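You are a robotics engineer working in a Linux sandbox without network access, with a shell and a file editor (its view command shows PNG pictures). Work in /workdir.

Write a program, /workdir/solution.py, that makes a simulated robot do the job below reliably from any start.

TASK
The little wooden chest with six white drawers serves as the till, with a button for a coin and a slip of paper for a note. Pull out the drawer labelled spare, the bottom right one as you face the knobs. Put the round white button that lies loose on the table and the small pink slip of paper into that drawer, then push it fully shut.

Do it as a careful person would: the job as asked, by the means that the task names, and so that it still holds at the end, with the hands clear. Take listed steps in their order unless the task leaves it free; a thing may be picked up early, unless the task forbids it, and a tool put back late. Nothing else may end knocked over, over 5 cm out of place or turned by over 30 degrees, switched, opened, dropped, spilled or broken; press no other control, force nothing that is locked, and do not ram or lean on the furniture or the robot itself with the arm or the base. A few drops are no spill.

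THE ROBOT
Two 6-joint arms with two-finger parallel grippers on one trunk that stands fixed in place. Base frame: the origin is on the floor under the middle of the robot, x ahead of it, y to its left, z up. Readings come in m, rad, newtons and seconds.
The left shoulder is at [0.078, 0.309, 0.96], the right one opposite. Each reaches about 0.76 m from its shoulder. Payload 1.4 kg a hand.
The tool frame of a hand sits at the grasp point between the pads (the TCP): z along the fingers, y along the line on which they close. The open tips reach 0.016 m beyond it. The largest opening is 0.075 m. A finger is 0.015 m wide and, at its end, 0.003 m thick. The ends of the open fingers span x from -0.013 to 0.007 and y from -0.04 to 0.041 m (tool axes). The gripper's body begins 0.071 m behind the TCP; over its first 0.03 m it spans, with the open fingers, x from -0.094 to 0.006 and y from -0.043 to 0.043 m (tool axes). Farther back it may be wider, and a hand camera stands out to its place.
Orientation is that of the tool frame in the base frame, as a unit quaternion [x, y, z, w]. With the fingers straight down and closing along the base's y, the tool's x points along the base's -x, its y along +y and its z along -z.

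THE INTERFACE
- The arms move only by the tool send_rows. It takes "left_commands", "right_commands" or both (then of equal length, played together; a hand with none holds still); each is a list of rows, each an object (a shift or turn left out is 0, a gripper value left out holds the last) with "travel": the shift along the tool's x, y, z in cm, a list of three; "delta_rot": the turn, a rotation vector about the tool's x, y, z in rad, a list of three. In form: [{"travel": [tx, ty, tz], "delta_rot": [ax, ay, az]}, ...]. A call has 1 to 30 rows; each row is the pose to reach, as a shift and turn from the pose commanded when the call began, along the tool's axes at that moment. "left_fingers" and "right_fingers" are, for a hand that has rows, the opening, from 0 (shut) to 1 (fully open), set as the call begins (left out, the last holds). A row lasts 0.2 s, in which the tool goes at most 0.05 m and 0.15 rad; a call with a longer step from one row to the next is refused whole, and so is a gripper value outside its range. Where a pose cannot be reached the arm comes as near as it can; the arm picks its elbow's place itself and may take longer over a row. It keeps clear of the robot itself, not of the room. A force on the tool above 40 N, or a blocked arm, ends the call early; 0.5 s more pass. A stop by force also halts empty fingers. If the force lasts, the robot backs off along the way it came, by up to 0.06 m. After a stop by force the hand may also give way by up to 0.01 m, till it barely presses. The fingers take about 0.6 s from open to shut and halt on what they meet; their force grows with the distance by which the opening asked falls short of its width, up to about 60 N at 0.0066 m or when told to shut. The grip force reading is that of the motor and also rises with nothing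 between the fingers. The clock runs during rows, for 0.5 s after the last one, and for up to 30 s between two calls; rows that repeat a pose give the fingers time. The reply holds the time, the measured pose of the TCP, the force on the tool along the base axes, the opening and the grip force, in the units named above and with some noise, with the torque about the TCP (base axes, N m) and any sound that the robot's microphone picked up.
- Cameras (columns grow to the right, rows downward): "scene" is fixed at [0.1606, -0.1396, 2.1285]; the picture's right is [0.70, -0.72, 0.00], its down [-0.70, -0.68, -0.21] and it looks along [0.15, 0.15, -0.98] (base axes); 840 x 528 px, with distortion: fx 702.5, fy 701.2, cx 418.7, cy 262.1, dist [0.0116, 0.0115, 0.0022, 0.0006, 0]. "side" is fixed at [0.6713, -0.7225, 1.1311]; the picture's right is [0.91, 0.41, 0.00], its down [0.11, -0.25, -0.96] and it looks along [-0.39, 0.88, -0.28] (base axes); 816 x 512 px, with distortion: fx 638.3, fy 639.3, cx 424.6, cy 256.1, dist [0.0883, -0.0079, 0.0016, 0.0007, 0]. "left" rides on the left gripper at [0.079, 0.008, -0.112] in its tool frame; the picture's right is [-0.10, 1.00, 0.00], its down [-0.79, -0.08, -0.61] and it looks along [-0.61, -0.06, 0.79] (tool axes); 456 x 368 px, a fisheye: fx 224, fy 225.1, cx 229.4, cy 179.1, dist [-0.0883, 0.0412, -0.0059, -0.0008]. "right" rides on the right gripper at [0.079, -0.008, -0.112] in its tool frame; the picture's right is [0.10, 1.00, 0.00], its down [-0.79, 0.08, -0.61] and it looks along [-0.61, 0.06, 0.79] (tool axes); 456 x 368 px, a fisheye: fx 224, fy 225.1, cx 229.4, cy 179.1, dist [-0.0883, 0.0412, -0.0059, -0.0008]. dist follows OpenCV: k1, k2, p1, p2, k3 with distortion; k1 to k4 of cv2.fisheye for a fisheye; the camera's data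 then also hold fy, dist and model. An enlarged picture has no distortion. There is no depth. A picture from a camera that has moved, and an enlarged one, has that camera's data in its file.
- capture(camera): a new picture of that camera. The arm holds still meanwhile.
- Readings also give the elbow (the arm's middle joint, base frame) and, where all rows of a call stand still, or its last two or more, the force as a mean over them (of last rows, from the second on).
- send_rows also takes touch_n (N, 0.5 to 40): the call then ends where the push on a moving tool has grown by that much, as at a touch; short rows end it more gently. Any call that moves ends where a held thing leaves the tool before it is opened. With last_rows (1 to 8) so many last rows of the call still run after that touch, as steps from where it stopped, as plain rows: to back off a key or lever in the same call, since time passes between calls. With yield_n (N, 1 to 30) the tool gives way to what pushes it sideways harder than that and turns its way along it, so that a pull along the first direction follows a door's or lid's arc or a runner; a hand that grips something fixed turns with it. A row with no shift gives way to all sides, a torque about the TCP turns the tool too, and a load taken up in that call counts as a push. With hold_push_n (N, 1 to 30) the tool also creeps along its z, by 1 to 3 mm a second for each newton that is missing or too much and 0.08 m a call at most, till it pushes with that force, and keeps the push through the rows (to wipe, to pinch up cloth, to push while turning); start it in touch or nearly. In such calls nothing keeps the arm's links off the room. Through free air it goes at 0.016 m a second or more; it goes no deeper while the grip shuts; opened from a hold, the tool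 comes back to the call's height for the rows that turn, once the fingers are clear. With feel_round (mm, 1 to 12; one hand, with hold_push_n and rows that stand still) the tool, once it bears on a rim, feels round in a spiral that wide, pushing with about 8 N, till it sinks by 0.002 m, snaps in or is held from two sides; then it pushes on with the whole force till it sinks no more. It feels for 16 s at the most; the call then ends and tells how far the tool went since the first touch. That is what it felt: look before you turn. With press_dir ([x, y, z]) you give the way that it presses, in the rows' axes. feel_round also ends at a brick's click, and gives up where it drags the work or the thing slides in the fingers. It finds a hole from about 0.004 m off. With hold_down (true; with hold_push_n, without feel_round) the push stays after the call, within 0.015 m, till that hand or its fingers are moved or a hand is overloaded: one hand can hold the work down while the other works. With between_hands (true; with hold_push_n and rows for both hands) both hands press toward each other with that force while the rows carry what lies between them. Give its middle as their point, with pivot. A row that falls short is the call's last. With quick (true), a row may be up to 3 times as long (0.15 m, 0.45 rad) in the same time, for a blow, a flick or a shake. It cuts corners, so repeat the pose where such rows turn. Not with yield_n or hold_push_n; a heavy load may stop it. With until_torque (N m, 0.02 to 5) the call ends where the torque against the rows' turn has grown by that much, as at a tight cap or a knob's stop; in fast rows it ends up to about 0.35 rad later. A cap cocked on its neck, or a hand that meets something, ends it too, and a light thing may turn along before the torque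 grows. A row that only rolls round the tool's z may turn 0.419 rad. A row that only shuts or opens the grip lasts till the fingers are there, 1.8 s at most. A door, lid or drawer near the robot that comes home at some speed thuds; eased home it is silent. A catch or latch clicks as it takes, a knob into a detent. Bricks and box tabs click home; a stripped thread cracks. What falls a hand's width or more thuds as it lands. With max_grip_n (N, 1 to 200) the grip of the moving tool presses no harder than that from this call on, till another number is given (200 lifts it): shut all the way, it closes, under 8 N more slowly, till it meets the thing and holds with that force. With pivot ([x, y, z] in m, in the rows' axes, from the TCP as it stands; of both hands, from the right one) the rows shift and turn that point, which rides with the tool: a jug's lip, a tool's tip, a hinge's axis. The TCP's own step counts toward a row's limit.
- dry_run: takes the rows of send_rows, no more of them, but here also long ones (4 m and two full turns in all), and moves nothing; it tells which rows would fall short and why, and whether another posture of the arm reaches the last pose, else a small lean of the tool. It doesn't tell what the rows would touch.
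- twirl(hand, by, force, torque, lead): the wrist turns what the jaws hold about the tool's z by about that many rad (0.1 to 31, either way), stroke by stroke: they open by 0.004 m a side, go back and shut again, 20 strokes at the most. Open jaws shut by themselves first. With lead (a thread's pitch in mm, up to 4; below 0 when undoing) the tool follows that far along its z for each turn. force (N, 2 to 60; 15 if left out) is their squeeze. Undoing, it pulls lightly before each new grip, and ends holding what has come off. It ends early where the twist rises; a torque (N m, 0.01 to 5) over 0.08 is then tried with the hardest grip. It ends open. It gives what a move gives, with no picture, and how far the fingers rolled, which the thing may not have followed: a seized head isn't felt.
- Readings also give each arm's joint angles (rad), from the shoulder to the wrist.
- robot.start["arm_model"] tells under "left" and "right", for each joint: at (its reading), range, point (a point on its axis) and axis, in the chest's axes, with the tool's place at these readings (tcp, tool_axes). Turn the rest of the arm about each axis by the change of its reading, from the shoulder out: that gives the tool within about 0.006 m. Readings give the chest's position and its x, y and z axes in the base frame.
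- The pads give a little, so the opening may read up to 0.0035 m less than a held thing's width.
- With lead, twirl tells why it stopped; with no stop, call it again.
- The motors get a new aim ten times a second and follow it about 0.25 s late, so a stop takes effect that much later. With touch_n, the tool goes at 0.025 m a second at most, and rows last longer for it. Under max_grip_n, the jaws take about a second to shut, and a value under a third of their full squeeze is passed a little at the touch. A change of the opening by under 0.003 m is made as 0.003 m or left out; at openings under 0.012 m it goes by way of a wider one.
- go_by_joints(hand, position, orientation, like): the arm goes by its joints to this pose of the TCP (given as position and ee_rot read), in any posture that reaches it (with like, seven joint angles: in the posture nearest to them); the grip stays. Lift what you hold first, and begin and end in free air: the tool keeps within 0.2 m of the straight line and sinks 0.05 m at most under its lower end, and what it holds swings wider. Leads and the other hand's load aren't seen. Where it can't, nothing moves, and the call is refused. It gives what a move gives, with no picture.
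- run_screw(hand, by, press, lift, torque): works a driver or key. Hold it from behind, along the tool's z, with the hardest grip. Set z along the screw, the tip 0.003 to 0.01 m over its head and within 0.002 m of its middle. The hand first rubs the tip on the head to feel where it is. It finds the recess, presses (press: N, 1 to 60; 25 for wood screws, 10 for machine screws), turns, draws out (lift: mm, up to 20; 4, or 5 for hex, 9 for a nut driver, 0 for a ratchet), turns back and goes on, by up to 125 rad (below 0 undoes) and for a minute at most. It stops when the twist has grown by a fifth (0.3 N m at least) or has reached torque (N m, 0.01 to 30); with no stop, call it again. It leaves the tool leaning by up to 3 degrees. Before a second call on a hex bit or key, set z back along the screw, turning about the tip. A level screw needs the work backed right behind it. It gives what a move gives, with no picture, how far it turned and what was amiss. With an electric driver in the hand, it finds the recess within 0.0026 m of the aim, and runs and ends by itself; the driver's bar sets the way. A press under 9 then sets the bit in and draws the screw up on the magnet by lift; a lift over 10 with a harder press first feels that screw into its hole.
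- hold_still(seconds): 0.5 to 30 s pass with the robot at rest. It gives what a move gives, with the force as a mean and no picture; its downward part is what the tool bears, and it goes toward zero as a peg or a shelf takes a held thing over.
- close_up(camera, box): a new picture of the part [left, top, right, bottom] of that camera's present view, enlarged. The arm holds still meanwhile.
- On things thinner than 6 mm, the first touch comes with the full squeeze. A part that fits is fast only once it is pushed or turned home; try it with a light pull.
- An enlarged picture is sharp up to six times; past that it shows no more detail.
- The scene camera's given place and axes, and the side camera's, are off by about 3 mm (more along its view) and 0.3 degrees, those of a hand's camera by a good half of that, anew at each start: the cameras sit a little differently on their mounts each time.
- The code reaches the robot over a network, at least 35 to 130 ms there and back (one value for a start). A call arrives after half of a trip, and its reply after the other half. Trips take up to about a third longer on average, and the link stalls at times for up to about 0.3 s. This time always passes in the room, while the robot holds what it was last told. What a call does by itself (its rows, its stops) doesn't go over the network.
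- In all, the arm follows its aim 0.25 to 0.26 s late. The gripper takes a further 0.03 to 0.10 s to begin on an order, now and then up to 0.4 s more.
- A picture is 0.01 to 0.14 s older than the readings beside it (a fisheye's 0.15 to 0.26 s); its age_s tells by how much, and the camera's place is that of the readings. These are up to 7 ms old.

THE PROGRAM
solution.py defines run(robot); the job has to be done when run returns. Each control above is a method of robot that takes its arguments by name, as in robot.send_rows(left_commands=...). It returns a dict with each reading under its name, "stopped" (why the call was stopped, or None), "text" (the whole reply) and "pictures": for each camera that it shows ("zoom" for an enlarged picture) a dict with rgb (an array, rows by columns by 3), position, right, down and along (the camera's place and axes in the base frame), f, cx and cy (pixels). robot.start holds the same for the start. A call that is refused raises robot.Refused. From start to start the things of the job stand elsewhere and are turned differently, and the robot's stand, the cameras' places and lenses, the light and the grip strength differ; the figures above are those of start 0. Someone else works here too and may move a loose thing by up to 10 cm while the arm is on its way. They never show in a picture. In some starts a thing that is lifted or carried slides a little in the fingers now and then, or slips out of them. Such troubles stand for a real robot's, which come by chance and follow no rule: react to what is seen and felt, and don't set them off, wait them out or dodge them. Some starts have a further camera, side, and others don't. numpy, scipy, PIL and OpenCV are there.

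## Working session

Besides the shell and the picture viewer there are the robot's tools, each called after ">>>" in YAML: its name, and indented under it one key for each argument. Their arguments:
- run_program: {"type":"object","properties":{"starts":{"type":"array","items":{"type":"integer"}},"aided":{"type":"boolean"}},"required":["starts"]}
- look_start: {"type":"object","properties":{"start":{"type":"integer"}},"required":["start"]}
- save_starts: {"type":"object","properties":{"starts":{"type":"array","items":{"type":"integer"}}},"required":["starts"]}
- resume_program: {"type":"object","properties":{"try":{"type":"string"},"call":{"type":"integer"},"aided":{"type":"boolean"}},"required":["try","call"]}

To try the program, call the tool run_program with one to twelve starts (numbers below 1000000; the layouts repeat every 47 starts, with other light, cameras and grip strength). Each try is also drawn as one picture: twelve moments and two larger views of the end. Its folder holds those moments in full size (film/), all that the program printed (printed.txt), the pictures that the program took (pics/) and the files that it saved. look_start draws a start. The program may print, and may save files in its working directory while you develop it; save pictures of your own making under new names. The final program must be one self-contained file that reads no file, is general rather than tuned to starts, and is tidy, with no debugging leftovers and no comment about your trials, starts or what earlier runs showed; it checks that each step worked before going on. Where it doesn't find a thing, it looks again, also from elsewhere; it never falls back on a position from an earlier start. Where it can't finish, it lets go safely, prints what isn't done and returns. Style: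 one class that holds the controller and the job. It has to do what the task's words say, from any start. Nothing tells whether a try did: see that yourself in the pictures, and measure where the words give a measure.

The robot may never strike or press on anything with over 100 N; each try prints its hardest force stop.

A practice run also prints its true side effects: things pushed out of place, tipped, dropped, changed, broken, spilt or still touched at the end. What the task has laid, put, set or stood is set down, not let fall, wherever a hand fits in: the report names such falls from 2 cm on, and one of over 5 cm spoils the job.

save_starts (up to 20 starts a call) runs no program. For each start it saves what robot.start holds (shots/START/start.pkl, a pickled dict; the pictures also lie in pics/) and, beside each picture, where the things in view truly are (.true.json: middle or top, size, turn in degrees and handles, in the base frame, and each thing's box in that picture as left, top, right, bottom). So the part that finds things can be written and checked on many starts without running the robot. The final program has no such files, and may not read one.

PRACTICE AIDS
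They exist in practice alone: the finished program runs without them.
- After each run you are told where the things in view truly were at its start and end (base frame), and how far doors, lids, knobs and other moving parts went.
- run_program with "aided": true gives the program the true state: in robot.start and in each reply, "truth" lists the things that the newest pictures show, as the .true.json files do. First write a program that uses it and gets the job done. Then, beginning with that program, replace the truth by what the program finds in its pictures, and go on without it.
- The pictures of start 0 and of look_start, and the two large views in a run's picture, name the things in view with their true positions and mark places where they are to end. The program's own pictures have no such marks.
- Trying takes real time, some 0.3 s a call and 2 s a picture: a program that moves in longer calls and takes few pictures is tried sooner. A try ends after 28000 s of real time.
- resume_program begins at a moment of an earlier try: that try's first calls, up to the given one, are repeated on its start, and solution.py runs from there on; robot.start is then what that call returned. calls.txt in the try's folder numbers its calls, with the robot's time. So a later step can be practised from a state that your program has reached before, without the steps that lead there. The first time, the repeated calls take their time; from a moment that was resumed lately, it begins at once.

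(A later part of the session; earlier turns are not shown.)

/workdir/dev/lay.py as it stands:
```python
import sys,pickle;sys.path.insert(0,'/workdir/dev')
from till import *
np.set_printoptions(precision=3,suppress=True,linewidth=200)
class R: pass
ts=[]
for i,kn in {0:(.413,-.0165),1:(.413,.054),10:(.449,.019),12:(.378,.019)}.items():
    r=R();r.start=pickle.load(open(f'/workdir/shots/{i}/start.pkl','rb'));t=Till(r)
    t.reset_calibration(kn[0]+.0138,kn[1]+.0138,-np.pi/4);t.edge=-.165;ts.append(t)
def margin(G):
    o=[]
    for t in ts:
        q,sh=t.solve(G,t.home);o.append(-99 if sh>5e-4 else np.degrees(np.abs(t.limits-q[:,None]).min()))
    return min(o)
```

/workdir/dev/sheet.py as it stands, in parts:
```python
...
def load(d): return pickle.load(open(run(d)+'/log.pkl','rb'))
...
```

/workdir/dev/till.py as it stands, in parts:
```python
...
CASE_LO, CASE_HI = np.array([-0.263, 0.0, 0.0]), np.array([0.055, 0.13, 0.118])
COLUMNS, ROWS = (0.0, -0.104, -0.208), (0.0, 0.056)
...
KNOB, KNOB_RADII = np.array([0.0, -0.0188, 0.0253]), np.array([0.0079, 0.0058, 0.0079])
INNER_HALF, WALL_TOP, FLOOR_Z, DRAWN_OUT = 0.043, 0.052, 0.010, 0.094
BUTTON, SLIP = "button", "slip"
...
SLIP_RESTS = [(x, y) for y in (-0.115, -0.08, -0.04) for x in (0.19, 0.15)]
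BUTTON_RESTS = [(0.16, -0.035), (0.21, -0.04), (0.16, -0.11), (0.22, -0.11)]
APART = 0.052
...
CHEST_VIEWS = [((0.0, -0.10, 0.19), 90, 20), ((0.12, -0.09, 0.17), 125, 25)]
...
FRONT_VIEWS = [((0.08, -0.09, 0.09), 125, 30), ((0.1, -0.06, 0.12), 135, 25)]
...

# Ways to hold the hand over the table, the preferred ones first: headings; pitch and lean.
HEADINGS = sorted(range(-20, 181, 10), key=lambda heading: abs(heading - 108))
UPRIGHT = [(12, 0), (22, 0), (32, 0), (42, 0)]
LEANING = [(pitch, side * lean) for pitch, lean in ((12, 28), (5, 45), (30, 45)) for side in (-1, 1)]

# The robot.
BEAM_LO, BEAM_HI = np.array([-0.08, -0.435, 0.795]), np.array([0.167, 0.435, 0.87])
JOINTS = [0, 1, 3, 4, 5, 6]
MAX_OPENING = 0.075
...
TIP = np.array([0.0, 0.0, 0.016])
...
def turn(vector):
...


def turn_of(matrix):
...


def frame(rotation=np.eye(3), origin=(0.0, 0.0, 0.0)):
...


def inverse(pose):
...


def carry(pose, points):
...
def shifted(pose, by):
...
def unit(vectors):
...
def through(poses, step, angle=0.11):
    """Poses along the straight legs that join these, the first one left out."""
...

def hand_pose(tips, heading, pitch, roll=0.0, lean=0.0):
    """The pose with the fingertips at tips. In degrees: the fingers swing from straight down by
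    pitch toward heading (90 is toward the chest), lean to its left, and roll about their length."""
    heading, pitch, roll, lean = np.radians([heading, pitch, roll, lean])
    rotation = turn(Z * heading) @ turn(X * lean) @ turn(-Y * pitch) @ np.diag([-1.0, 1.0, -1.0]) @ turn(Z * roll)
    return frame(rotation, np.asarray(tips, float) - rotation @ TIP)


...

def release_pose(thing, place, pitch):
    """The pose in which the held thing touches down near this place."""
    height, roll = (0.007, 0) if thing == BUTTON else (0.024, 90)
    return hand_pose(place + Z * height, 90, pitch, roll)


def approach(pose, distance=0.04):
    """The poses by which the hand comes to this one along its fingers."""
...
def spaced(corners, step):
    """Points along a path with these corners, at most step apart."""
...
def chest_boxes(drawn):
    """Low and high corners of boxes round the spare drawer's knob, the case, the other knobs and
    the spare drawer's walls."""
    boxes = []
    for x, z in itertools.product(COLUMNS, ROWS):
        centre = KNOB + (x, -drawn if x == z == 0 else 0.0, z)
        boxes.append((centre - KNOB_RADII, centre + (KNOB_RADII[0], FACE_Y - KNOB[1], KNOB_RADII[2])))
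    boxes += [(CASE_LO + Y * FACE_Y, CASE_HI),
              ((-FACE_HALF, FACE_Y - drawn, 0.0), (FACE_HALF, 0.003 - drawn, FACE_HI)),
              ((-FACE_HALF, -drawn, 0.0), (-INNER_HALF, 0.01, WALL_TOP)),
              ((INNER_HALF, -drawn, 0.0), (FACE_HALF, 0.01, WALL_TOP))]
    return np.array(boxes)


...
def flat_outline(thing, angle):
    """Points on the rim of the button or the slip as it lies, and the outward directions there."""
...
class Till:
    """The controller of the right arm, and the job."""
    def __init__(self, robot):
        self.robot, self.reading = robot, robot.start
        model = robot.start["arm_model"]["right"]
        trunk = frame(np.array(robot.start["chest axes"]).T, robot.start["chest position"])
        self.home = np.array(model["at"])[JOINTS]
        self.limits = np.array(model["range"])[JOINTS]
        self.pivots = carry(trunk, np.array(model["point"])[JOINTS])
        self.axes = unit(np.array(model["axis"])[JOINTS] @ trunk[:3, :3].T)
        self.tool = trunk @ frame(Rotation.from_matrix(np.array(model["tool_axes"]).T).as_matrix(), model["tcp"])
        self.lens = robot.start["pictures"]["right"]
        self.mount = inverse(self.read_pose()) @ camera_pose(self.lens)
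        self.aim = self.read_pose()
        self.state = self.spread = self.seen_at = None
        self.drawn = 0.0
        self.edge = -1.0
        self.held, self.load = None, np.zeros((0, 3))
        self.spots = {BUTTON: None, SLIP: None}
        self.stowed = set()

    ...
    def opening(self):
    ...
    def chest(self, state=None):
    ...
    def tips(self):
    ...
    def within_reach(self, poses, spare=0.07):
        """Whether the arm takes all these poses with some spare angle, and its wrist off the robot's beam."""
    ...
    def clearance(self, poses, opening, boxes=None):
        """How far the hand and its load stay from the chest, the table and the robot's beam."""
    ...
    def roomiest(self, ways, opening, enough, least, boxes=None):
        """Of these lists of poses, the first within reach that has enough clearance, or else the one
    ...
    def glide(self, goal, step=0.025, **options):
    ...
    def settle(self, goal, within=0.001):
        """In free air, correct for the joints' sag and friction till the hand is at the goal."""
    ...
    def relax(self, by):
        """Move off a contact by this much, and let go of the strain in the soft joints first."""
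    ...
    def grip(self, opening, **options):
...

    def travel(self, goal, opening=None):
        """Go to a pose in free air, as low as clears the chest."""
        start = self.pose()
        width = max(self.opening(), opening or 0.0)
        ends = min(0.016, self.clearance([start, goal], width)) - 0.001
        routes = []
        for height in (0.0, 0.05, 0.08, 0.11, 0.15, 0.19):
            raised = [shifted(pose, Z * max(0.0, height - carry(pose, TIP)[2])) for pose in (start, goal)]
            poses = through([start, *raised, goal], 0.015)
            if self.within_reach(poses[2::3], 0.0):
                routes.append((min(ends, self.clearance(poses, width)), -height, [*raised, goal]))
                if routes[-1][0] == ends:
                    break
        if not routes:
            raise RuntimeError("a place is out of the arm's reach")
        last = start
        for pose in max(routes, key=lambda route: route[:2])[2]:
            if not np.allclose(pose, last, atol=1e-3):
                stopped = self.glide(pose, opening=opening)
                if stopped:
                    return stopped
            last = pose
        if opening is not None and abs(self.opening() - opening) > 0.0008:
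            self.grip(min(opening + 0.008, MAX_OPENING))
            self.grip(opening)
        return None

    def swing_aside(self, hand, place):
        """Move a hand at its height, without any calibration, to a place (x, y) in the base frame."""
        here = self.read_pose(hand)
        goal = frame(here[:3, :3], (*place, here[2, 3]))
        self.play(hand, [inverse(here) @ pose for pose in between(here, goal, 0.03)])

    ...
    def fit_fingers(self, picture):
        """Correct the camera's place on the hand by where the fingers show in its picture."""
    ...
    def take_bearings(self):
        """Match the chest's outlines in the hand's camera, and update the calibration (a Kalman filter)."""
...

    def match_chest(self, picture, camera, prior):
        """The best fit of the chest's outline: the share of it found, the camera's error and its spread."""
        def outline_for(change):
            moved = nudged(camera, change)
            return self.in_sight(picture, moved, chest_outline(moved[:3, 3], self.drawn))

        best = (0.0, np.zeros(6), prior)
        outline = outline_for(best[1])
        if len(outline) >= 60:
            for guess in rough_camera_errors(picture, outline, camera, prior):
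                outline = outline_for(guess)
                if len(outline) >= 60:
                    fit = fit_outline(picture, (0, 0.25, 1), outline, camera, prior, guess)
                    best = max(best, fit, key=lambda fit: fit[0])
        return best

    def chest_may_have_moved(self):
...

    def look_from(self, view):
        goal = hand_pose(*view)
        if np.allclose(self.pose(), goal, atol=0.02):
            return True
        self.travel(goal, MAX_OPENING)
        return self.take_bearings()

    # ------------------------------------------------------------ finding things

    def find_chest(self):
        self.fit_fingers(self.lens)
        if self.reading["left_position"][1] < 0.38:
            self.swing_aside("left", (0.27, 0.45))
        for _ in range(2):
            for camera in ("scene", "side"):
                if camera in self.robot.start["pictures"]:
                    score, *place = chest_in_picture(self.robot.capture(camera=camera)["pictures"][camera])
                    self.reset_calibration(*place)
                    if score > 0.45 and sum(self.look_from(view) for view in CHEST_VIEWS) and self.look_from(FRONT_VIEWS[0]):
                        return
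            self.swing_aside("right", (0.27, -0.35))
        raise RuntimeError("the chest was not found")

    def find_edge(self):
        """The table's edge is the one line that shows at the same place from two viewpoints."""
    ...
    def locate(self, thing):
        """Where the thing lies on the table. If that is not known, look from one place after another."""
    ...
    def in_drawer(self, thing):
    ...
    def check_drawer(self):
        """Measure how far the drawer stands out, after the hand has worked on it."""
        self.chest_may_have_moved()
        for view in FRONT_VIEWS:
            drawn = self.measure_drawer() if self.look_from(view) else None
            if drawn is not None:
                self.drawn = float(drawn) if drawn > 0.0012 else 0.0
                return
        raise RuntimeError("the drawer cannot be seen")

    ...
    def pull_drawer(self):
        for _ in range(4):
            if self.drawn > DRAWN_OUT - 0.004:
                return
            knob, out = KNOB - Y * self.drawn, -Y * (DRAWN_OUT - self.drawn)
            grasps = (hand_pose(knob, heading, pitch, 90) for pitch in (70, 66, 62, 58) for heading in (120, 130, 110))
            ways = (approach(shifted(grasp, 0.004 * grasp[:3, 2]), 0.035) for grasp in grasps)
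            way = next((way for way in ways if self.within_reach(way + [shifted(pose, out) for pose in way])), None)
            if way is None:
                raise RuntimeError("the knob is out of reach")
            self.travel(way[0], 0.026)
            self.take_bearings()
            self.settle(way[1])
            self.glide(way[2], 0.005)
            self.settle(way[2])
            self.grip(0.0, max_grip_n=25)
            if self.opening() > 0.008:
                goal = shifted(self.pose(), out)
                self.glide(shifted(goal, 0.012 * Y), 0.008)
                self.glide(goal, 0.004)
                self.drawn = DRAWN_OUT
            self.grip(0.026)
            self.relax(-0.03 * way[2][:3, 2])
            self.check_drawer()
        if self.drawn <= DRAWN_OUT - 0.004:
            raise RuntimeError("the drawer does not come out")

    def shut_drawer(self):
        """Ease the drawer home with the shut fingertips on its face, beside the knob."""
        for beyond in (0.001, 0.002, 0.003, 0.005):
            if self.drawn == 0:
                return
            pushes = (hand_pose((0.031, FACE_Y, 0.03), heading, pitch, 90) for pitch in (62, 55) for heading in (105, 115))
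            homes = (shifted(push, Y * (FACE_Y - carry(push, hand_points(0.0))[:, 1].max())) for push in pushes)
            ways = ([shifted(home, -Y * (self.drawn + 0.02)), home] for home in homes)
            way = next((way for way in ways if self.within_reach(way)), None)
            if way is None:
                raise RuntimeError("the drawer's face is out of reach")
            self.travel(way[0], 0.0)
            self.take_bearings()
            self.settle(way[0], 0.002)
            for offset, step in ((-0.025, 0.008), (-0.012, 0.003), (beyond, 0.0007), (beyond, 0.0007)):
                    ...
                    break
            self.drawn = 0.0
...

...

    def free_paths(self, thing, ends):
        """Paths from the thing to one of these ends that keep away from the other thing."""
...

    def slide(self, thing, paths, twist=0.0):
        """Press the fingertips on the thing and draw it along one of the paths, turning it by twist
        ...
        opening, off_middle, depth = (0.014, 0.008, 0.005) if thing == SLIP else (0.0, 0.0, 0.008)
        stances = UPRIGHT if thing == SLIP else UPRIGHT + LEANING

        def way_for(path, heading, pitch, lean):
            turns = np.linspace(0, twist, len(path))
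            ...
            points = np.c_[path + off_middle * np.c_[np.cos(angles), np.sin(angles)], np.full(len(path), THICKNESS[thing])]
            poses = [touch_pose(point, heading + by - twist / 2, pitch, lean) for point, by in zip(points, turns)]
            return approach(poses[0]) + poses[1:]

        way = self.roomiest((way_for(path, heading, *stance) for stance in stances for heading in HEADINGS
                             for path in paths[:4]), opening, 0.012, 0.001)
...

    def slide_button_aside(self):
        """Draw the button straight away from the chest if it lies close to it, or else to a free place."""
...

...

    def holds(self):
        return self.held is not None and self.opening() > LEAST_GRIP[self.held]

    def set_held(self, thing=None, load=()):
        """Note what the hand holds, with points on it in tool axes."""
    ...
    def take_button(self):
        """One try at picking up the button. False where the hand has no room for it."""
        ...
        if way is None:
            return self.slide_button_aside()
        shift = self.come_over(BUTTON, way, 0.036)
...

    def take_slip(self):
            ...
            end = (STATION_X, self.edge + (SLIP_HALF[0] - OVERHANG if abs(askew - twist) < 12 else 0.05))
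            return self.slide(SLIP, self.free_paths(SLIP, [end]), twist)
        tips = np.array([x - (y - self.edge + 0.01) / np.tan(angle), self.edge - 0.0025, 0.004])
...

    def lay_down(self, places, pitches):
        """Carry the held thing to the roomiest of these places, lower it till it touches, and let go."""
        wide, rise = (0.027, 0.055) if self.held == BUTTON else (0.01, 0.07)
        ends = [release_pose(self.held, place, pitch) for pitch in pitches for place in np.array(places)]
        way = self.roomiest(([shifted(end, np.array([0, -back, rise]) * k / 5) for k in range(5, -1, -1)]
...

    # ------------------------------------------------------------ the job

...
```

```bash
cd /workdir; cat > dev/ed.py <<'EOF'
class Ed:
    def __init__(s,f='/workdir/dev/till.py'): s.f=f;s.s=open(f).read()
    def rep(s,a,b,n=1):
        assert s.s.count(a)==n,(a,s.s.count(a));s.s=s.s.replace(a,b)
    def block(s,first,last,new):
        i=s.s.index(first);j=s.s.index(last,i) if last else len(s.s);s.s=s.s[:i]+new+s.s[j:]
    def save(s): open(s.f,'w').write(s.s)
EOF
cp dev/till.py dev/till_v2.py; python3 - <<'EOF'
import sys;sys.path.insert(0,'dev')
from ed import Ed
e=Ed();rep,block=e.rep,e.block
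block("\n# Ways to hold the hand","\n# The robot.",'''
# Headings of the hand over the table, the preferred ones first; points on the way round the chest.
HEADINGS = sorted(range(-20, 181, 10), key=lambda heading: abs(heading - 108))
DETOURS = [(0.13, -0.07), (0.06, -0.13), (0.17, -0.12)]
''')
rep("BUTTON_RESTS = [(0.16, -0.035), (0.21, -0.04), (0.16, -0.11), (0.22, -0.11)]","BUTTON_RESTS = [(0.16, -0.02), (0.22, -0.02), (0.15, -0.11), (0.23, -0.11)]")
block("def hand_pose(","def release_pose",'''def hand_pose(tips, heading, pitch, roll=0.0):
    """The pose with the fingertips at tips. In degrees: the fingers swing from straight down by
    pitch toward heading (90 is toward the chest), and roll about their length."""
    heading, pitch, roll = np.radians([heading, pitch, roll])
    rotation = turn(Z * heading) @ turn(-Y * pitch) @ np.diag([-1.0, 1.0, -1.0]) @ turn(Z * roll)
    return frame(rotation, np.asarray(tips, float) - rotation @ TIP)


def touch_pose(point, heading, pitch):
    """As hand_pose, with the lowest edge of the fingertips at the point."""
    pose = hand_pose(point, heading, pitch)
    return shifted(pose, -0.006 * pose[:3, 0])


''')
block("    def travel(self","    def swing_aside",'''    def route(self, goal, width):
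        """The corners of the lowest way to the goal that keeps clear of the chest, or else of the roomiest."""
        start = self.pose()
        ends = [(carry(pose, TIP), self.clearance([pose], width) - 0.002) for pose in (start, goal)]
        halfway = turn(turn_of(goal[:3, :3] @ start[:3, :3].T) / 2) @ start[:3, :3]
        routes = []
        for height, detour in itertools.product((0.0, 0.05, 0.08, 0.11, 0.14), (None, *DETOURS)):
            corners = [shifted(pose, Z * max(0.0, height - tips[2])) for pose, (tips, _) in zip((start, goal), ends)]
            if detour:
                level = max(carry(pose, TIP)[2] for pose in corners)
                corners.insert(1, frame(halfway, (*detour, level) - halfway @ TIP))
            poses = through([start, *corners, goal], 0.012)
            rooms = np.array([self.clearance([pose], width) for pose in poses])
            wanted = [min(0.018, *(room + 0.25 * np.linalg.norm(carry(pose, TIP) - tips) for tips, room in ends))
                      for pose in poses]
            if np.all(rooms > np.minimum(wanted, 0.004) - 0.002) and self.within_reach(poses[2::3], 0.0):
                routes.append((np.min(rooms - wanted), [*corners, goal]))
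                if routes[-1][0] >= 0:
                    break
        if not routes:
            raise RuntimeError("the hand has no free way")
        return max(routes, key=lambda route: route[0])[1]

    def travel(self, goal, opening=None):
        """Go to a pose in free air. Where an opening is given, the fingers are at their narrower one on the way."""
        on_way = None if opening is None or opening > self.opening() else opening
        last = self.pose()
        for pose in self.route(goal, self.opening() if on_way is None else on_way):
            if not np.allclose(pose, last, atol=1e-3):
                stopped = self.glide(pose, opening=on_way)
                if stopped:
                    return stopped
            last = pose
        if opening is not None and abs(self.opening() - opening) > 0.0008:
            if abs(self.opening() - opening) < 0.004:
                self.grip(min(opening + 0.008, MAX_OPENING))
            self.grip(opening)
        return None

''')
rep('''    def match_chest(self''','''    def face_chest(self):
        """Take bearings where the hand must not go on without them."""
        if not self.take_bearings():
            self.chest_may_have_moved()
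            if not self.take_bearings():
                raise RuntimeError("the chest is not where it was")

    def match_chest(self''')
rep('''        if np.allclose(self.pose(), goal, atol=0.02):
            return True
        self.travel(goal, MAX_OPENING)
''','''        if not np.allclose(self.pose(), goal, atol=0.02):
            self.travel(goal, MAX_OPENING)
''')
rep('''    def look_from(self, view):
''','''    def look_from(self, view):
        """Go to a view, with the fingers out of the way. True if the chest shows from there."""
''')
rep('''        self.fit_fingers(self.lens)
        if self.reading''','''        if self.reading''')
rep('''                    if score > 0.45 and sum(self.look_from(view) for view in CHEST_VIEWS) and self.look_from(FRONT_VIEWS[0]):
''','''                    if score > 0.45 and all([self.look_from(view) for view in CHEST_VIEWS]):
''')
rep('''            self.look_from(view)
            low, high = (-INNER_HALF''','''            if not self.look_from(view):
                continue
            low, high = (-INNER_HALF''')
rep('''        """Measure how far the drawer stands out, after the hand has worked on it."""
''','''        """Measure how far the drawer stands out, which the hand may have changed, and the chest's place with it."""
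        self.seen_shut = False
''')
rep('''else 0.0
                return
''','''else 0.0
                self.seen_shut = self.drawn == 0
                return
''')
rep('''        self.drawn = 0.0
        self.edge''','''        self.drawn, self.seen_shut = 0.0, False
        self.edge''')
rep('''            self.travel(way[0], 0.026)
            self.take_bearings()''','''            self.travel(way[0], 0.026)
            self.face_chest()''')
rep('''            self.travel(way[0], 0.0)
            self.take_bearings()''','''            self.travel(way[0], 0.0)
            self.face_chest()''')
rep('''                self.drawn = DRAWN_OUT
''','''                self.drawn, self.seen_shut = DRAWN_OUT, False
''')
block("    def free_paths(","    def slide(self",'''    def slip_paths(self, ends):
        """Paths from the slip to one of these ends that keep away from the button."""
        start, button = self.spots[SLIP][:2], self.spots[BUTTON]
        lane = [(start[0] + 0.03, -0.085), (0.09, -0.085)] if start[0] < 0.06 else [(start[0] + 0.04, start[1])]
        paths = [spaced([start, *via, end], 0.018) for end in ends for via in ([], lane)]
        return [path for path in paths if button is None or np.linalg.norm(path - button[:2], axis=1).min() > APART]

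''')
rep('''        stances = UPRIGHT if thing == SLIP else UPRIGHT + LEANING
''','')
rep("def way_for(path, heading, pitch, lean):","def way_for(path, heading, pitch):")
rep("heading + by - twist / 2, pitch, lean)","heading + by - twist / 2, pitch)")
rep("way_for(path, heading, *stance) for stance in stances for heading in HEADINGS","way_for(path, heading, pitch) for pitch in (12, 22, 32, 42, 48) for heading in HEADINGS")
block("    def slide_button_aside","    def holds(self)",'''    def draw_button_out(self):
        """Slide the button away from the chest, where it lies too close for a grip."""
        spot = self.spots[BUTTON][:2]
        away = unit(spot - np.clip(spot, CASE_LO[:2], CASE_HI[:2]))
        knob = min(((x, KNOB[1]) for x in COLUMNS), key=lambda knob: np.linalg.norm(spot - knob))
        start = spot + 0.004 * unit(away + unit(spot - knob))
        return spot[1] > self.edge + 0.06 and self.slide(BUTTON, [spaced([start, start + 0.04 * away], 0.018)])

    # ------------------------------------------------------------ taking and laying down

    def way_to_button(self, drawn):
        grasps = (shifted(touch_pose((*self.spots[BUTTON][:2], 0.0), heading, pitch),
                          turn(Z * np.radians(heading)) @ (-back * X))
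                  for pitch, back in ((15, 0.003), (25, 0.003), (5, 0.003), (35, 0.001), (45, 0.0)) for heading in HEADINGS)
        return self.roomiest(map(approach, grasps), 0.036, 0.014, 0.009, chest_boxes(drawn))

''')
rep("return self.slide_button_aside()","return self.draw_button_out()")
rep("self.slide(SLIP, self.free_paths(SLIP, [end]), twist)","self.slide(SLIP, self.slip_paths([end]), twist)")
rep('''    def lay_down(self, places, pitches):
        """Carry the held thing to the roomiest of these places, lower it till it touches, and let go."""
        wide, rise = (0.027, 0.055) if self.held == BUTTON else (0.01, 0.07)
''','''    def lay_down(self, places, pitches, rise):
        """Carry the held thing to the roomiest of these places, lower it by rise till it touches, and let go."""
        wide = 0.027 if self.held == BUTTON else 0.01
''')
rep('''                self.take_bearings()
                self.settle(way[0])
                if not any''','''                if self.clearance(way, wide) < 0.02:
                    self.face_chest()
                self.settle(way[0])
                if not any''')
block("    # ------------------------------------------------------------ the job",None,'''    def lay_aside(self):
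        """Lay what the hand holds on a free part of the table."""
        if self.holds():
            others = [spot[:2] for spot in self.spots.values() if spot is not None]
            self.lay_down([(*rest, 0.0) for rest in BUTTON_RESTS if all(np.linalg.norm(rest - other) > APART for other in others)],
                          (20, 30), 0.025)
        self.set_held()

    # ------------------------------------------------------------ the job

    def lay_out(self):
        """Before the drawer is in the way, bring the things to where the hand gets at them once it is open."""
        for _ in range(10):
            button, slip = (None if thing in self.stowed else self.locate(thing) for thing in (BUTTON, SLIP))
            slip_far = slip is not None and (slip[0] < 0.11 or slip[1] > -0.02)
            paths = self.slip_paths(SLIP_RESTS) if slip_far else None
            if button is not None and (paths == [] or self.way_to_button(DRAWN_OUT) is None) and self.take_button():
                self.lay_aside()
            elif not (paths and self.slide(SLIP, paths)):
                return

    def stow(self, thing):
        """Get the thing from the table into the open drawer, and see that it lies there."""
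        if thing == BUTTON:
            take, pitches, rise = self.take_button, (20, 25, 30, 35), 0.055
            places = [(0.0, y, FLOOR_Z) for y in np.arange(-0.066, -0.04, 0.002)]
        else:
            take, pitches, rise = self.take_slip, (25, 32), 0.07
            places = [(x, y, FLOOR_Z) for y in np.arange(-0.06, -0.03, 0.003) for x in (0.018, 0.01)]
        for _ in range(10):
            if self.locate(thing) is None or not take():
                break
            if self.holds():
                self.lay_down(places, pitches, rise)
                if self.in_drawer(thing):
                    self.stowed.add(thing)
                    return
            self.set_held()
        if self.spots[thing] is None and self.in_drawer(thing):
            self.stowed.add(thing)

    def do_round(self):
        if self.state is None:
            self.find_chest()
            self.check_drawer()
        if len(self.stowed) < 2:
            self.find_edge()
            self.lay_out()
            self.pull_drawer()
        for thing in (BUTTON, SLIP):
            if thing not in self.stowed:
                self.stow(thing)
        self.shut_drawer()

    def let_go(self):
        """Set down what the hand may hold, draw the hand back, and forget where things were."""
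        if self.state is not None:
            self.lay_aside()
            self.grip(min(self.opening() + 0.012, MAX_OPENING))
            self.glide(approach(self.pose(), 0.03)[0], 0.01)
            self.travel(hand_pose(*CHEST_VIEWS[1]), MAX_OPENING)
        self.state, self.spots = None, {BUTTON: None, SLIP: None}

    def undone(self):
        missing = [f"the {thing} is not in the drawer" for thing in (BUTTON, SLIP) if thing not in self.stowed]
        return missing if self.seen_shut else missing + ["the drawer is not shut"]

    def work(self):
        troubles = (RuntimeError, self.robot.Refused)
        self.fit_fingers(self.lens)
        for _ in range(3):
            try:
                self.do_round()
            except troubles as trouble:
                print(f"Stopped: {trouble}")
                try:
                    self.let_go()
                except troubles:
                    break
            if not self.undone():
                print("Done: the button and the slip are in the drawer, and it is shut.")
                return
        print(f"Not done: {'; '.join(self.undone())}.")


def run(robot):
    Till(robot).work()
''')
e.save()
EOF
cat > dev/plan.py <<'EOF'
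# offline: planning for every button layout x chest places
import sys,time;sys.path.insert(0,'/workdir/dev')
from lay import *
B=np.load('/workdir/dev/buttons.npy')[:47]
def hp(P): z=P[:3,2];return 'h%.0fp%.0f'%(np.degrees(np.arctan2(z[1],z[0])),np.degrees(np.arccos(-z[2])))
class Stop(Exception): pass
for k,t in enumerate(ts):
    t.edge=-.16;o=[]
    for i,b in enumerate(B):
        t.spots[BUTTON]=np.r_[b,0];t.spots[SLIP]=np.array([-.134,-.08,1.83]);t.drawn=0.;t.set_held()
        blocked=t.slip_paths(SLIP_RESTS)==[];w=t.way_to_button(DRAWN_OUT)
        if w is None or blocked:
            w0=t.way_to_button(0.)
            if w0 is None:
                def co(th,way,op): o.append('%d:DRAG %s c%.0f'%(i,hp(way[2]),1000*t.clearance(way,0.)));raise Stop
                t.come_over=co
                try: t.draw_button_out();o.append('%d:NONE'%i)
                except Stop: pass
            else: o.append('%d:%s%s'%(i,'B' if blocked else 'a',hp(w0[2])))
        else:
            t.drawn=DRAWN_OUT;t.pose=lambda s=None,P=shifted(w[2],.022*Z):P
            t.set_held(BUTTON,carry(inverse(w[2]),np.c_[flat_outline(BUTTON,0)[0]+b,np.zeros(24)]))
            g=shifted(release_pose(BUTTON,np.array([0,-.048,FLOOR_Z]),35),.055*Z)
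            try:
                r=t.route(g,.021);c=min(t.clearance([p],.021) for p in through([t.pose(),*r],.01))
                if len(r)>3 or c<.01 or max(carry(p,TIP)[2] for p in r)>.09 or 'p15' not in hp(w[2]): o.append('%d:%s n%d z%.0f c%.0f'%(i,hp(w[2]),len(r),1000*max(carry(p,TIP)[2] for p in r),1000*c))
            except RuntimeError: o.append('%d:NOROUTE'%i)
            del t.pose
    print(k,*o,sep=' | ')
EOF
time python3 dev/plan.py
```

```text
0 | 0:h110p25 n4 z80 c15 | 1:ah110p45 | 2:h110p15 n4 z80 c15 | 3:h100p35 n4 z80 c16 | 4:h90p35 n3 z80 c14 | 5:ah110p15 | 6:h100p15 n4 z80 c15 | 8:h110p15 n4 z80 c15 | 9:h110p15 n4 z80 c15 | 11:DRAG h80p48 c4 | 14:ah110p45 | 20:Bh60p15 | 21:DRAG h120p48 c13 | 22:Bh110p15 | 23:h-10p5 n4 z80 c16 | 24:Bh170p15 | 25:ah110p15 | 26:DRAG h110p48 c13 | 27:h110p15 n4 z80 c15 | 28:Bh110p15 | 29:h110p25 n4 z72 c15 | 30:h110p15 n4 z80 c15 | 31:Bh110p35 | 32:h110p15 n4 z80 c15 | 33:h140p45 n4 z80 c17 | 34:h40p15 n4 z80 c15 | 35:h110p15 n4 z80 c15 | 36:h110p45 n3 z80 c3 | 37:DRAG h120p48 c13 | 38:h110p15 n4 z80 c15 | 39:h110p15 n4 z80 c15 | 40:DRAG h100p48 c12 | 41:h110p15 n4 z80 c15 | 44:h80p15 n4 z80 c15 | 45:h110p25 n4 z80 c15 | 46:h100p25 n4 z80 c15
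1 | 0:h110p25 n4 z72 c15 | 1:ah110p45 | 2:h110p15 n4 z80 c15 | 3:h100p35 n4 z80 c16 | 4:h90p35 n3 z80 c14 | 5:ah110p15 | 6:h100p15 n4 z80 c15 | 8:h110p15 n4 z80 c15 | 9:h110p15 n4 z80 c15 | 11:DRAG h80p48 c4 | 14:ah110p45 | 20:Bh60p15 | 21:DRAG h120p48 c13 | 22:Bh110p15 | 23:h-10p5 n4 z80 c16 | 24:Bh170p15 | 25:ah110p15 | 26:DRAG h110p48 c13 | 27:h110p15 n4 z80 c15 | 28:Bh110p15 | 29:h110p35 n4 z80 c16 | 30:h110p15 n4 z80 c15 | 31:Bh110p35 | 32:h110p15 n4 z80 c15 | 33:h140p45 n4 z80 c17 | 34:h40p15 n4 z80 c15 | 35:h110p15 n4 z80 c15 | 36:h110p45 n3 z80 c3 | 37:DRAG h120p48 c13 | 38:h110p15 n4 z80 c15 | 39:h110p15 n4 z80 c15 | 40:DRAG h100p48 c12 | 41:h110p15 n4 z80 c15 | 44:h80p15 n4 z80 c15 | 45:h100p25 n4 z72 c15 | 46:h110p35 n4 z80 c16
2 | 0:h110p35 n4 z72 c17 | 1:ah110p45 | 2:h110p15 n4 z80 c15 | 3:h100p35 n4 z80 c16 | 4:h90p35 n3 z80 c14 | 5:ah110p15 | 6:h100p15 n4 z72 c15 | 8:h110p15 n4 z80 c15 | 9:h110p15 n4 z80 c15 | 11:DRAG h80p48 c4 | 14:ah110p45 | 20:Bh60p15 | 21:DRAG h120p48 c13 | 22:Bh110p15 | 23:h-10p5 n4 z80 c16 | 24:Bh170p15 | 25:ah110p15 | 26:DRAG h110p48 c13 | 27:h110p15 n4 z80 c15 | 28:Bh110p15 | 29:h100p35 n4 z72 c17 | 30:h110p15 n4 z80 c15 | 31:Bh110p35 | 32:h110p15 n4 z80 c15 | 33:DRAG h90p32 c13 | 34:h40p15 n4 z80 c15 | 35:h110p15 n4 z72 c15 | 36:h110p45 n3 z80 c3 | 37:DRAG h120p48 c13 | 38:h110p15 n4 z72 c15 | 39:h110p15 n4 z80 c15 | 40:DRAG h100p48 c12 | 41:h110p15 n4 z80 c15 | 44:h80p15 n4 z80 c15 | 45:h110p35 n4 z80 c16 | 46:h100p35 n4 z80 c16
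3 | 0:h110p15 n4 z80 c15 | 1:ah110p45 | 2:h110p15 n4 z80 c15 | 3:h110p45 n3 z80 c17 | 4:h110p45 n3 z80 c14 | 5:ah110p15 | 6:h100p15 n4 z80 c15 | 8:h110p15 n4 z80 c15 | 9:h110p15 n4 z80 c15 | 11:DRAG h80p48 c4 | 14:ah110p45 | 20:Bh60p15 | 21:DRAG h120p48 c13 | 22:Bh110p15 | 23:h-10p5 n4 z80 c16 | 24:Bh170p15 | 25:ah110p15 | 26:DRAG h110p48 c13 | 27:h110p15 n4 z80 c15 | 28:Bh110p15 | 29:h110p25 n4 z80 c15 | 30:h110p15 n4 z80 c15 | 31:Bh110p35 | 32:h110p15 n4 z80 c15 | 33:h150p45 n4 z80 c17 | 34:h40p15 n4 z80 c15 | 35:h110p15 n4 z80 c15 | 36:h110p45 n3 z80 c3 | 37:DRAG h120p48 c13 | 38:h110p15 n4 z80 c15 | 39:h110p15 n4 z80 c15 | 40:DRAG h100p48 c12 | 41:h110p15 n4 z80 c15 | 44:h80p15 n4 z80 c15 | 45:h110p15 n4 z72 c15 | 46:h100p25 n4 z80 c15
real	1m14.326s
user	1m13.403s
sys	0m1.012s
```

```bash
cd /workdir; python3 - <<'EOF'
import sys;sys.path.insert(0,'dev')
from ed import Ed
e=Ed();rep,block=e.rep,e.block
rep("self.relax(0.025 * Z)","self.relax((way[0] - way[2])[:3, 3])")
e.save()
EOF
sed -i 's/shifted(w\[2\],.022\*Z)/w[0]/; s/enumerate(ts)/enumerate(ts[2:3])/' dev/plan.py; python3 dev/plan.py | tr '|' '\n' | grep -e 'c[0-9] ' -e NO -e 'z1'; cat > dev/res.py <<'EOF'
# summary of a run_program call from the dev traces: res.py 015
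import sys,glob,re
for d in sorted(glob.glob(f'/workdir/runs/{sys.argv[1]}_*')):
    T=open(d+'/trace.txt').read().split('\n');m=[int(100*float(l.split()[-1])) for l in T if l.split()[:1]==['match_chest']]
    ev=[]
    for l in T:
        w=l.split()
        if w[:1]==['!']: ev.append('!'+l.split('[')[1][:40])
        elif w[:1]==['>'] and w[1] not in('find_edge','lay_out'): ev.append({'find_chest':'F','pull_drawer':'P','shut_drawer':'S','take_button':'b','take_slip':'s','lay_down':'L','in_drawer':'?','slide':'~'+''.join(w[2:3])[:1]}[w[1]])
        elif w[:1]==['measure_drawer']: ev.append('d'+(w[2] if w[2]=='None' else '%.1f'%(1000*float(w[2]))))
        elif w[:1]==['look_at'] and '-> None' in l: ev.append('x')
        elif w[:1]==['in_drawer'] and w[3]=='False': ev.append('NO')
    print(d.split('_')[-1],*ev,'| low:',[x for x in m if 0<x<65])
EOF
python3 dev/res.py 014
```

```text
 11:DRAG h80p48 c4 
start11 F ~b x ~b x ~b x ~b ~b x ~b x ~b ~s P d95.5 b L ? s ~s s L ? S d0.0 | low: [40, 64]
start24 F ~b x ~s P d95.5 b L ? s ~s s L ? S d-0.5 | low: [62]
start3 F ~s P d93.0 b L ? s ~s s L ? S d0.0 | low: []
start46 F x ~s P d95.5 b L ? s ~s s L ? S | low: [26, 26, 44, 14, 29, 30, 35, 17, 25]
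```

>>> run_program:
  starts: [46,58,40,22]
  aided: true

```text
start 46: the program ran to its end; ended at 247 s after 191 calls; force stops 0; side effects: none; picture: runs/015_start46/film.png
truly, at the start (base frame, m): spare drawer middle [0.424, 0.065, 0.782], slid to 0.0 (shut 0.0, open 0.095); button middle [0.534, -0.002, 0.762], turned 154.0 degrees; pink offcut of collage paper middle [0.24, 0.071, 0.761], its own corners [[0.241, 0.042, 0.76], [0.266, 0.085, 0.76], [0.24, 0.1, 0.76], [0.215, 0.057, 0.76]], 100% lying open; blossoms drawer middle [0.351, 0.138, 0.838], slid to 0.0 (shut 0.0, open 0.095); buds drawer middle [0.277, 0.212, 0.838], slid to 0.0 (shut 0.0, open 0.095); trim chest middle [0.364, 0.152, 0.819], turned -45.0 degrees; buttons drawer middle [0.424, 0.065, 0.838], slid to 0.0 (shut 0.0, open 0.095); cameos drawer middle [0.351, 0.138, 0.782], slid to 0.0 (shut 0.0, open 0.095); glue sticks drawer middle [0.277, 0.212, 0.782], slid to 0.0 (shut 0.0, open 0.095); pearl-trimmed dress form middle [0.546, 0.35, 0.872], turned -57.0 degrees; peach-rose dress form middle [0.468, 0.396, 0.779], turned -38.0 degrees; white paper rose middle [0.592, 0.053, 0.772], turned -180.0 degrees; kraft paper sheet middle [0.499, 0.414, 0.761], its own corners [[0.183, 0.433, 0.76], [0.528, 0.087, 0.76], [0.826, 0.385, 0.76], [0.481, 0.73, 0.76]], 100% lying open; white paper rose middle [0.626, 0.088, 0.772], turned -126.0 degrees; green rose tray middle [0.626, 0.053, 0.767], turned -45.0 degrees; white paper rose middle [0.625, 0.019, 0.772], turned -82.0 degrees
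truly, at the end (base frame, m): spare drawer middle [0.424, 0.065, 0.782], slid to -0.0 (shut 0.0, open 0.095); button middle [0.421, 0.063, 0.773], turned 145.0 degrees; pink offcut of collage paper middle [0.438, 0.065, 0.774], its own corners [[0.431, 0.037, 0.774], [0.466, 0.072, 0.771], [0.445, 0.093, 0.773], [0.41, 0.058, 0.776]], 100% lying open; buttons drawer middle [0.424, 0.065, 0.838], slid to 0.0 (shut 0.0, open 0.095); blossoms drawer middle [0.351, 0.138, 0.838], slid to 0.0 (shut 0.0, open 0.095); cameos drawer middle [0.351, 0.138, 0.782], slid to 0.0 (shut 0.0, open 0.095); trim chest middle [0.364, 0.152, 0.819], turned -45.0 degrees; white paper rose middle [0.592, 0.053, 0.772], turned -180.0 degrees; brown offcut of collage paper middle [0.247, 0.58, 0.761], its own corners [[0.228, 0.558, 0.76], [0.276, 0.573, 0.76], [0.267, 0.601, 0.76], [0.219, 0.587, 0.76]], 100% lying open; white paper rose middle [0.625, 0.019, 0.772], turned -82.0 degrees; buds drawer middle [0.277, 0.212, 0.838], slid to 0.0 (shut 0.0, open 0.095); papered torso middle [0.136, 0.553, 0.766], turned -45.0 degrees; green rose tray middle [0.626, 0.053, 0.767], turned -45.0 degrees; peach-rose dress form middle [0.468, 0.396, 0.779], turned -38.0 degrees; pearl-trimmed dress form middle [0.546, 0.35, 0.872], turned -57.0 degrees; white paper rose middle [0.626, 0.088, 0.772], turned -126.0 degrees
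truly, parts that move: spare drawer slides from 0 (shut) to 95 (open) mm: 0 at the start, 0 to 93.1 on the way, -0 at the end; blossoms drawer slides from 0 (shut) to 95 (open) mm: 0 at the start, 0 to 0 on the way, 0 at the end; buds drawer slides from 0 (shut) to 95 (open) mm: 0 at the start, 0 to 0 on the way, 0 at the end; buttons drawer slides from 0 (shut) to 95 (open) mm: 0 at the start, 0 to 0 on the way, 0 at the end; cameos drawer slides from 0 (shut) to 95 (open) mm: 0 at the start, 0 to 0 on the way, 0 at the end; glue sticks drawer slides from 0 (shut) to 95 (open) mm: 0 at the start, 0 to 0 on the way, 0 at the end
Done: the button and the slip are in the drawer, and it is shut.

start 58: the program ran to its end; ended at 343 s after 265 calls; force stops 0; side effects: none; picture: runs/015_start58/film.png
truly, at the start (base frame, m): spare drawer middle [0.495, 0.065, 0.782], slid to 0.0 (shut 0.0, open 0.095); button middle [0.433, 0.027, 0.762], turned -133.0 degrees; pink offcut of collage paper middle [0.311, 0.071, 0.761], its own corners [[0.312, 0.042, 0.76], [0.337, 0.085, 0.76], [0.311, 0.1, 0.76], [0.286, 0.057, 0.76]], 100% lying open; buds drawer middle [0.348, 0.212, 0.838], slid to 0.0 (shut 0.0, open 0.095); blossoms drawer middle [0.421, 0.139, 0.838], slid to 0.0 (shut 0.0, open 0.095); trim chest middle [0.435, 0.152, 0.819], turned -45.0 degrees; glue sticks drawer middle [0.348, 0.212, 0.782], slid to 0.0 (shut 0.0, open 0.095); cameos drawer middle [0.421, 0.139, 0.782], slid to 0.0 (shut 0.0, open 0.095); buttons drawer middle [0.495, 0.065, 0.838], slid to 0.0 (shut 0.0, open 0.095); pearl-trimmed dress form middle [0.616, 0.35, 0.872], turned -57.0 degrees; peach-rose dress form middle [0.539, 0.396, 0.779], turned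 -38.0 degrees; kraft paper sheet middle [0.569, 0.415, 0.761], its own corners [[0.253, 0.433, 0.76], [0.599, 0.088, 0.76], [0.896, 0.386, 0.76], [0.551, 0.73, 0.76]], 100% lying open; white paper rose middle [0.662, 0.054, 0.772], turned -180.0 degrees
truly, at the end (base frame, m): spare drawer middle [0.495, 0.065, 0.782], slid to 0.0 (shut 0.0, open 0.095); button middle [0.442, 0.034, 0.762], turned -134.0 degrees; pink offcut of collage paper middle [0.498, 0.057, 0.771], its own corners [[0.491, 0.029, 0.771], [0.527, 0.064, 0.771], [0.505, 0.085, 0.771], [0.47, 0.05, 0.771]], 100% lying open; buttons drawer middle [0.495, 0.065, 0.838], slid to 0.0001 (shut 0.0, open 0.095); blossoms drawer middle [0.421, 0.139, 0.838], slid to 0.0 (shut 0.0, open 0.095); cameos drawer middle [0.421, 0.139, 0.782], slid to 0.0 (shut 0.0, open 0.095); trim chest middle [0.435, 0.152, 0.819], turned -45.0 degrees; papered torso middle [0.206, 0.553, 0.766], turned -45.0 degrees; white paper rose middle [0.662, 0.054, 0.772], turned -180.0 degrees; brown offcut of collage paper middle [0.318, 0.58, 0.761], its own corners [[0.298, 0.558, 0.76], [0.346, 0.573, 0.76], [0.337, 0.602, 0.76], [0.29, 0.587, 0.76]], 100% lying open; white paper rose middle [0.696, 0.019, 0.772], turned -82.0 degrees; buds drawer middle [0.348, 0.212, 0.838], slid to 0.0 (shut 0.0, open 0.095); green rose tray middle [0.696, 0.053, 0.767], turned -45.0 degrees; white torso middle [0.153, 0.606, 0.766], turned -45.0 degrees; pearl flourish middle [0.265, 0.647, 0.762], turned -45.0 degrees; white paper rose middle [0.697, 0.088, 0.772], turned -126.0 degrees
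truly, parts that move: spare drawer slides from 0 (shut) to 95 (open) mm: 0 at the start, 0 to 95 on the way, 0 at the end; buds drawer slides from 0 (shut) to 95 (open) mm: 0 at the start, 0 to 0 on the way, 0 at the end; blossoms drawer slides from 0 (shut) to 95 (open) mm: 0 at the start, 0 to 0 on the way, 0 at the end; glue sticks drawer slides from 0 (shut) to 95 (open) mm: 0 at the start, 0 to 0 on the way, 0 at the end; cameos drawer slides from 0 (shut) to 95 (open) mm: 0 at the start, 0 to 0 on the way, 0 at the end; buttons drawer slides from 0 (shut) to 95 (open) mm: 0 at the start, 0 to 0.1 on the way, 0.1 at the end
Not done: the button is not in the drawer.

start 40: the program ran to its end; ended at 1041 s after 939 calls; force stops 0; side effects: none; picture: runs/015_start40/film.png
truly, at the start (base frame, m): spare drawer middle [0.459, 0.03, 0.782], slid to 0.0 (shut 0.0, open 0.095); button middle [0.428, -0.047, 0.762], turned -112.0 degrees; pink offcut of collage paper middle [0.276, 0.035, 0.761], its own corners [[0.276, 0.006, 0.76], [0.301, 0.05, 0.76], [0.275, 0.065, 0.76], [0.25, 0.021, 0.76]], 100% lying open; brown offcut of collage paper middle [0.283, 0.545, 0.761], its own corners [[0.263, 0.523, 0.76], [0.311, 0.538, 0.76], [0.302, 0.566, 0.76], [0.254, 0.552, 0.76]], 100% lying open; papered torso middle [0.171, 0.517, 0.766], turned -45.0 degrees; buttons drawer middle [0.459, 0.03, 0.838], slid to 0.0 (shut 0.0, open 0.095); pearl flourish middle [0.23, 0.611, 0.762], turned -45.0 degrees; white torso middle [0.118, 0.57, 0.766], turned -45.0 degrees; blossoms drawer middle [0.386, 0.103, 0.838], slid to 0.0 (shut 0.0, open 0.095); buds drawer middle [0.312, 0.177, 0.838], slid to 0.0 (shut 0.0, open 0.095); pearl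 flourish middle [0.201, 0.64, 0.762], turned -45.0 degrees; flourish card middle [0.187, 0.654, 0.76], turned -45.0 degrees; peach-rose dress form middle [0.503, 0.361, 0.779], turned -38.0 degrees; rhinestone flourish middle [0.172, 0.669, 0.762], turned -45.0 degrees; trim chest middle [0.399, 0.117, 0.819], turned -45.0 degrees; cameos drawer middle [0.386, 0.103, 0.782], slid to 0.0 (shut 0.0, open 0.095)
truly, at the end (base frame, m): spare drawer middle [0.46, 0.03, 0.782], slid to -0.0 (shut 0.0, open 0.095); button middle [0.43, -0.045, 0.762], turned -112.0 degrees; pink offcut of collage paper middle [0.276, 0.035, 0.761], its own corners [[0.276, 0.006, 0.76], [0.301, 0.05, 0.76], [0.275, 0.065, 0.76], [0.25, 0.021, 0.76]], 100% lying open; buttons drawer middle [0.46, 0.03, 0.838], slid to 0.0 (shut 0.0, open 0.095); blossoms drawer middle [0.386, 0.103, 0.838], slid to 0.0 (shut 0.0, open 0.095); cameos drawer middle [0.386, 0.103, 0.782], slid to 0.0 (shut 0.0, open 0.095); trim chest middle [0.4, 0.117, 0.819], turned -45.0 degrees; brown offcut of collage paper middle [0.283, 0.545, 0.761], its own corners [[0.263, 0.523, 0.76], [0.311, 0.538, 0.76], [0.302, 0.566, 0.76], [0.254, 0.552, 0.76]], 100% lying open; papered torso middle [0.171, 0.517, 0.766], turned -45.0 degrees; white paper rose middle [0.627, 0.018, 0.772], turned -180.0 degrees; white paper rose middle [0.66, -0.016, 0.772], turned -82.0 degrees; pearl flourish middle [0.23, 0.611, 0.762], turned -45.0 degrees; green rose tray middle [0.661, 0.018, 0.767], turned -45.0 degrees; white torso middle [0.118, 0.57, 0.766], turned -45.0 degrees; pearl flourish middle [0.201, 0.64, 0.762], turned -45.0 degrees; buds drawer middle [0.312, 0.177, 0.838], slid to 0.0 (shut 0.0, open 0.095)
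truly, parts that move: spare drawer slides from 0 (shut) to 95 (open) mm: 0 at the start, 0 to 95 on the way, -0 at the end; buttons drawer slides from 0 (shut) to 95 (open) mm: 0 at the start, 0 to 0 on the way, 0 at the end; blossoms drawer slides from 0 (shut) to 95 (open) mm: 0 at the start, 0 to 0 on the way, 0 at the end; buds drawer slides from 0 (shut) to 95 (open) mm: 0 at the start, 0 to 0 on the way, 0 at the end; cameos drawer slides from 0 (shut) to 95 (open) mm: 0 at the start, 0 to 0 on the way, 0 at the end; glue sticks drawer slides from 0 (shut) to 95 (open) mm: 0 at the start, 0 to 0 on the way, 0 at the end
Not done: the button is not in the drawer; the slip is not in the drawer.

start 22: the program ran to its end; ended at 248 s after 209 calls; force stops 0; side effects: none; picture: runs/015_start22/film.png
truly, at the start (base frame, m): spare drawer middle [0.459, 0.03, 0.782], slid to 0.0 (shut 0.0, open 0.095); button middle [0.448, -0.15, 0.762], turned -72.0 degrees; pink offcut of collage paper middle [0.276, 0.035, 0.761], its own corners [[0.276, 0.006, 0.76], [0.301, 0.05, 0.76], [0.275, 0.065, 0.76], [0.25, 0.021, 0.76]], 100% lying open; brown offcut of collage paper middle [0.283, 0.545, 0.761], its own corners [[0.263, 0.523, 0.76], [0.311, 0.538, 0.76], [0.302, 0.566, 0.76], [0.254, 0.552, 0.76]], 100% lying open; papered torso middle [0.171, 0.517, 0.766], turned -45.0 degrees; pearl flourish middle [0.23, 0.611, 0.762], turned -45.0 degrees; white torso middle [0.118, 0.57, 0.766], turned -45.0 degrees; buds drawer middle [0.312, 0.177, 0.838], slid to 0.0 (shut 0.0, open 0.095); buttons drawer middle [0.459, 0.03, 0.838], slid to 0.0 (shut 0.0, open 0.095); pearl flourish middle [0.201, 0.64, 0.762], turned -45.0 degrees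; peach-rose dress form middle [0.503, 0.361, 0.779], turned -38.0 degrees; flourish card middle [0.187, 0.654, 0.76], turned -45.0 degrees; blossoms drawer middle [0.386, 0.103, 0.838], slid to 0.0 (shut 0.0, open 0.095); rhinestone flourish middle [0.172, 0.669, 0.762], turned -45.0 degrees; glue sticks drawer middle [0.312, 0.177, 0.782], slid to 0.0 (shut 0.0, open 0.095); pearl-trimmed dress form middle [0.581, 0.315, 0.872], turned -57.0 degrees
truly, at the end (base frame, m): spare drawer middle [0.46, 0.03, 0.782], slid to 0.0 (shut 0.0, open 0.095); button middle [0.459, 0.028, 0.773], turned -111.0 degrees; pink offcut of collage paper middle [0.474, 0.029, 0.774], its own corners [[0.467, 0.001, 0.772], [0.502, 0.037, 0.771], [0.48, 0.058, 0.773], [0.445, 0.022, 0.775]], 100% lying open; buttons drawer middle [0.46, 0.03, 0.838], slid to 0.0 (shut 0.0, open 0.095); blossoms drawer middle [0.386, 0.103, 0.838], slid to 0.0 (shut 0.0, open 0.095); cameos drawer middle [0.386, 0.103, 0.782], slid to 0.0 (shut 0.0, open 0.095); trim chest middle [0.4, 0.117, 0.819], turned -45.0 degrees; brown offcut of collage paper middle [0.283, 0.545, 0.761], its own corners [[0.263, 0.523, 0.76], [0.311, 0.538, 0.76], [0.302, 0.566, 0.76], [0.254, 0.552, 0.76]], 100% lying open; papered torso middle [0.171, 0.517, 0.766], turned -45.0 degrees; white paper rose middle [0.627, 0.018, 0.772], turned -180.0 degrees; white paper rose middle [0.66, -0.016, 0.772], turned -82.0 degrees; pearl flourish middle [0.23, 0.611, 0.762], turned -45.0 degrees; green rose tray middle [0.661, 0.018, 0.767], turned -45.0 degrees; white torso middle [0.118, 0.57, 0.766], turned -45.0 degrees; buds drawer middle [0.312, 0.177, 0.838], slid to 0.0 (shut 0.0, open 0.095); pearl flourish middle [0.201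, 0.64, 0.762], turned -45.0 degrees
truly, parts that move: spare drawer slides from 0 (shut) to 95 (open) mm: 0 at the start, 0 to 95 on the way, 0 at the end; buds drawer slides from 0 (shut) to 95 (open) mm: 0 at the start, 0 to 0 on the way, 0 at the end; buttons drawer slides from 0 (shut) to 95 (open) mm: 0 at the start, 0 to 0 on the way, 0 at the end; blossoms drawer slides from 0 (shut) to 95 (open) mm: 0 at the start, 0 to 0 on the way, 0 at the end; glue sticks drawer slides from 0 (shut) to 95 (open) mm: 0 at the start, 0 to 0 on the way, 0 at the end; cameos drawer slides from 0 (shut) to 95 (open) mm: 0 at the start, 0 to 0 on the way, 0 at the end
Done: the button and the slip are in the drawer, and it is shut.
```

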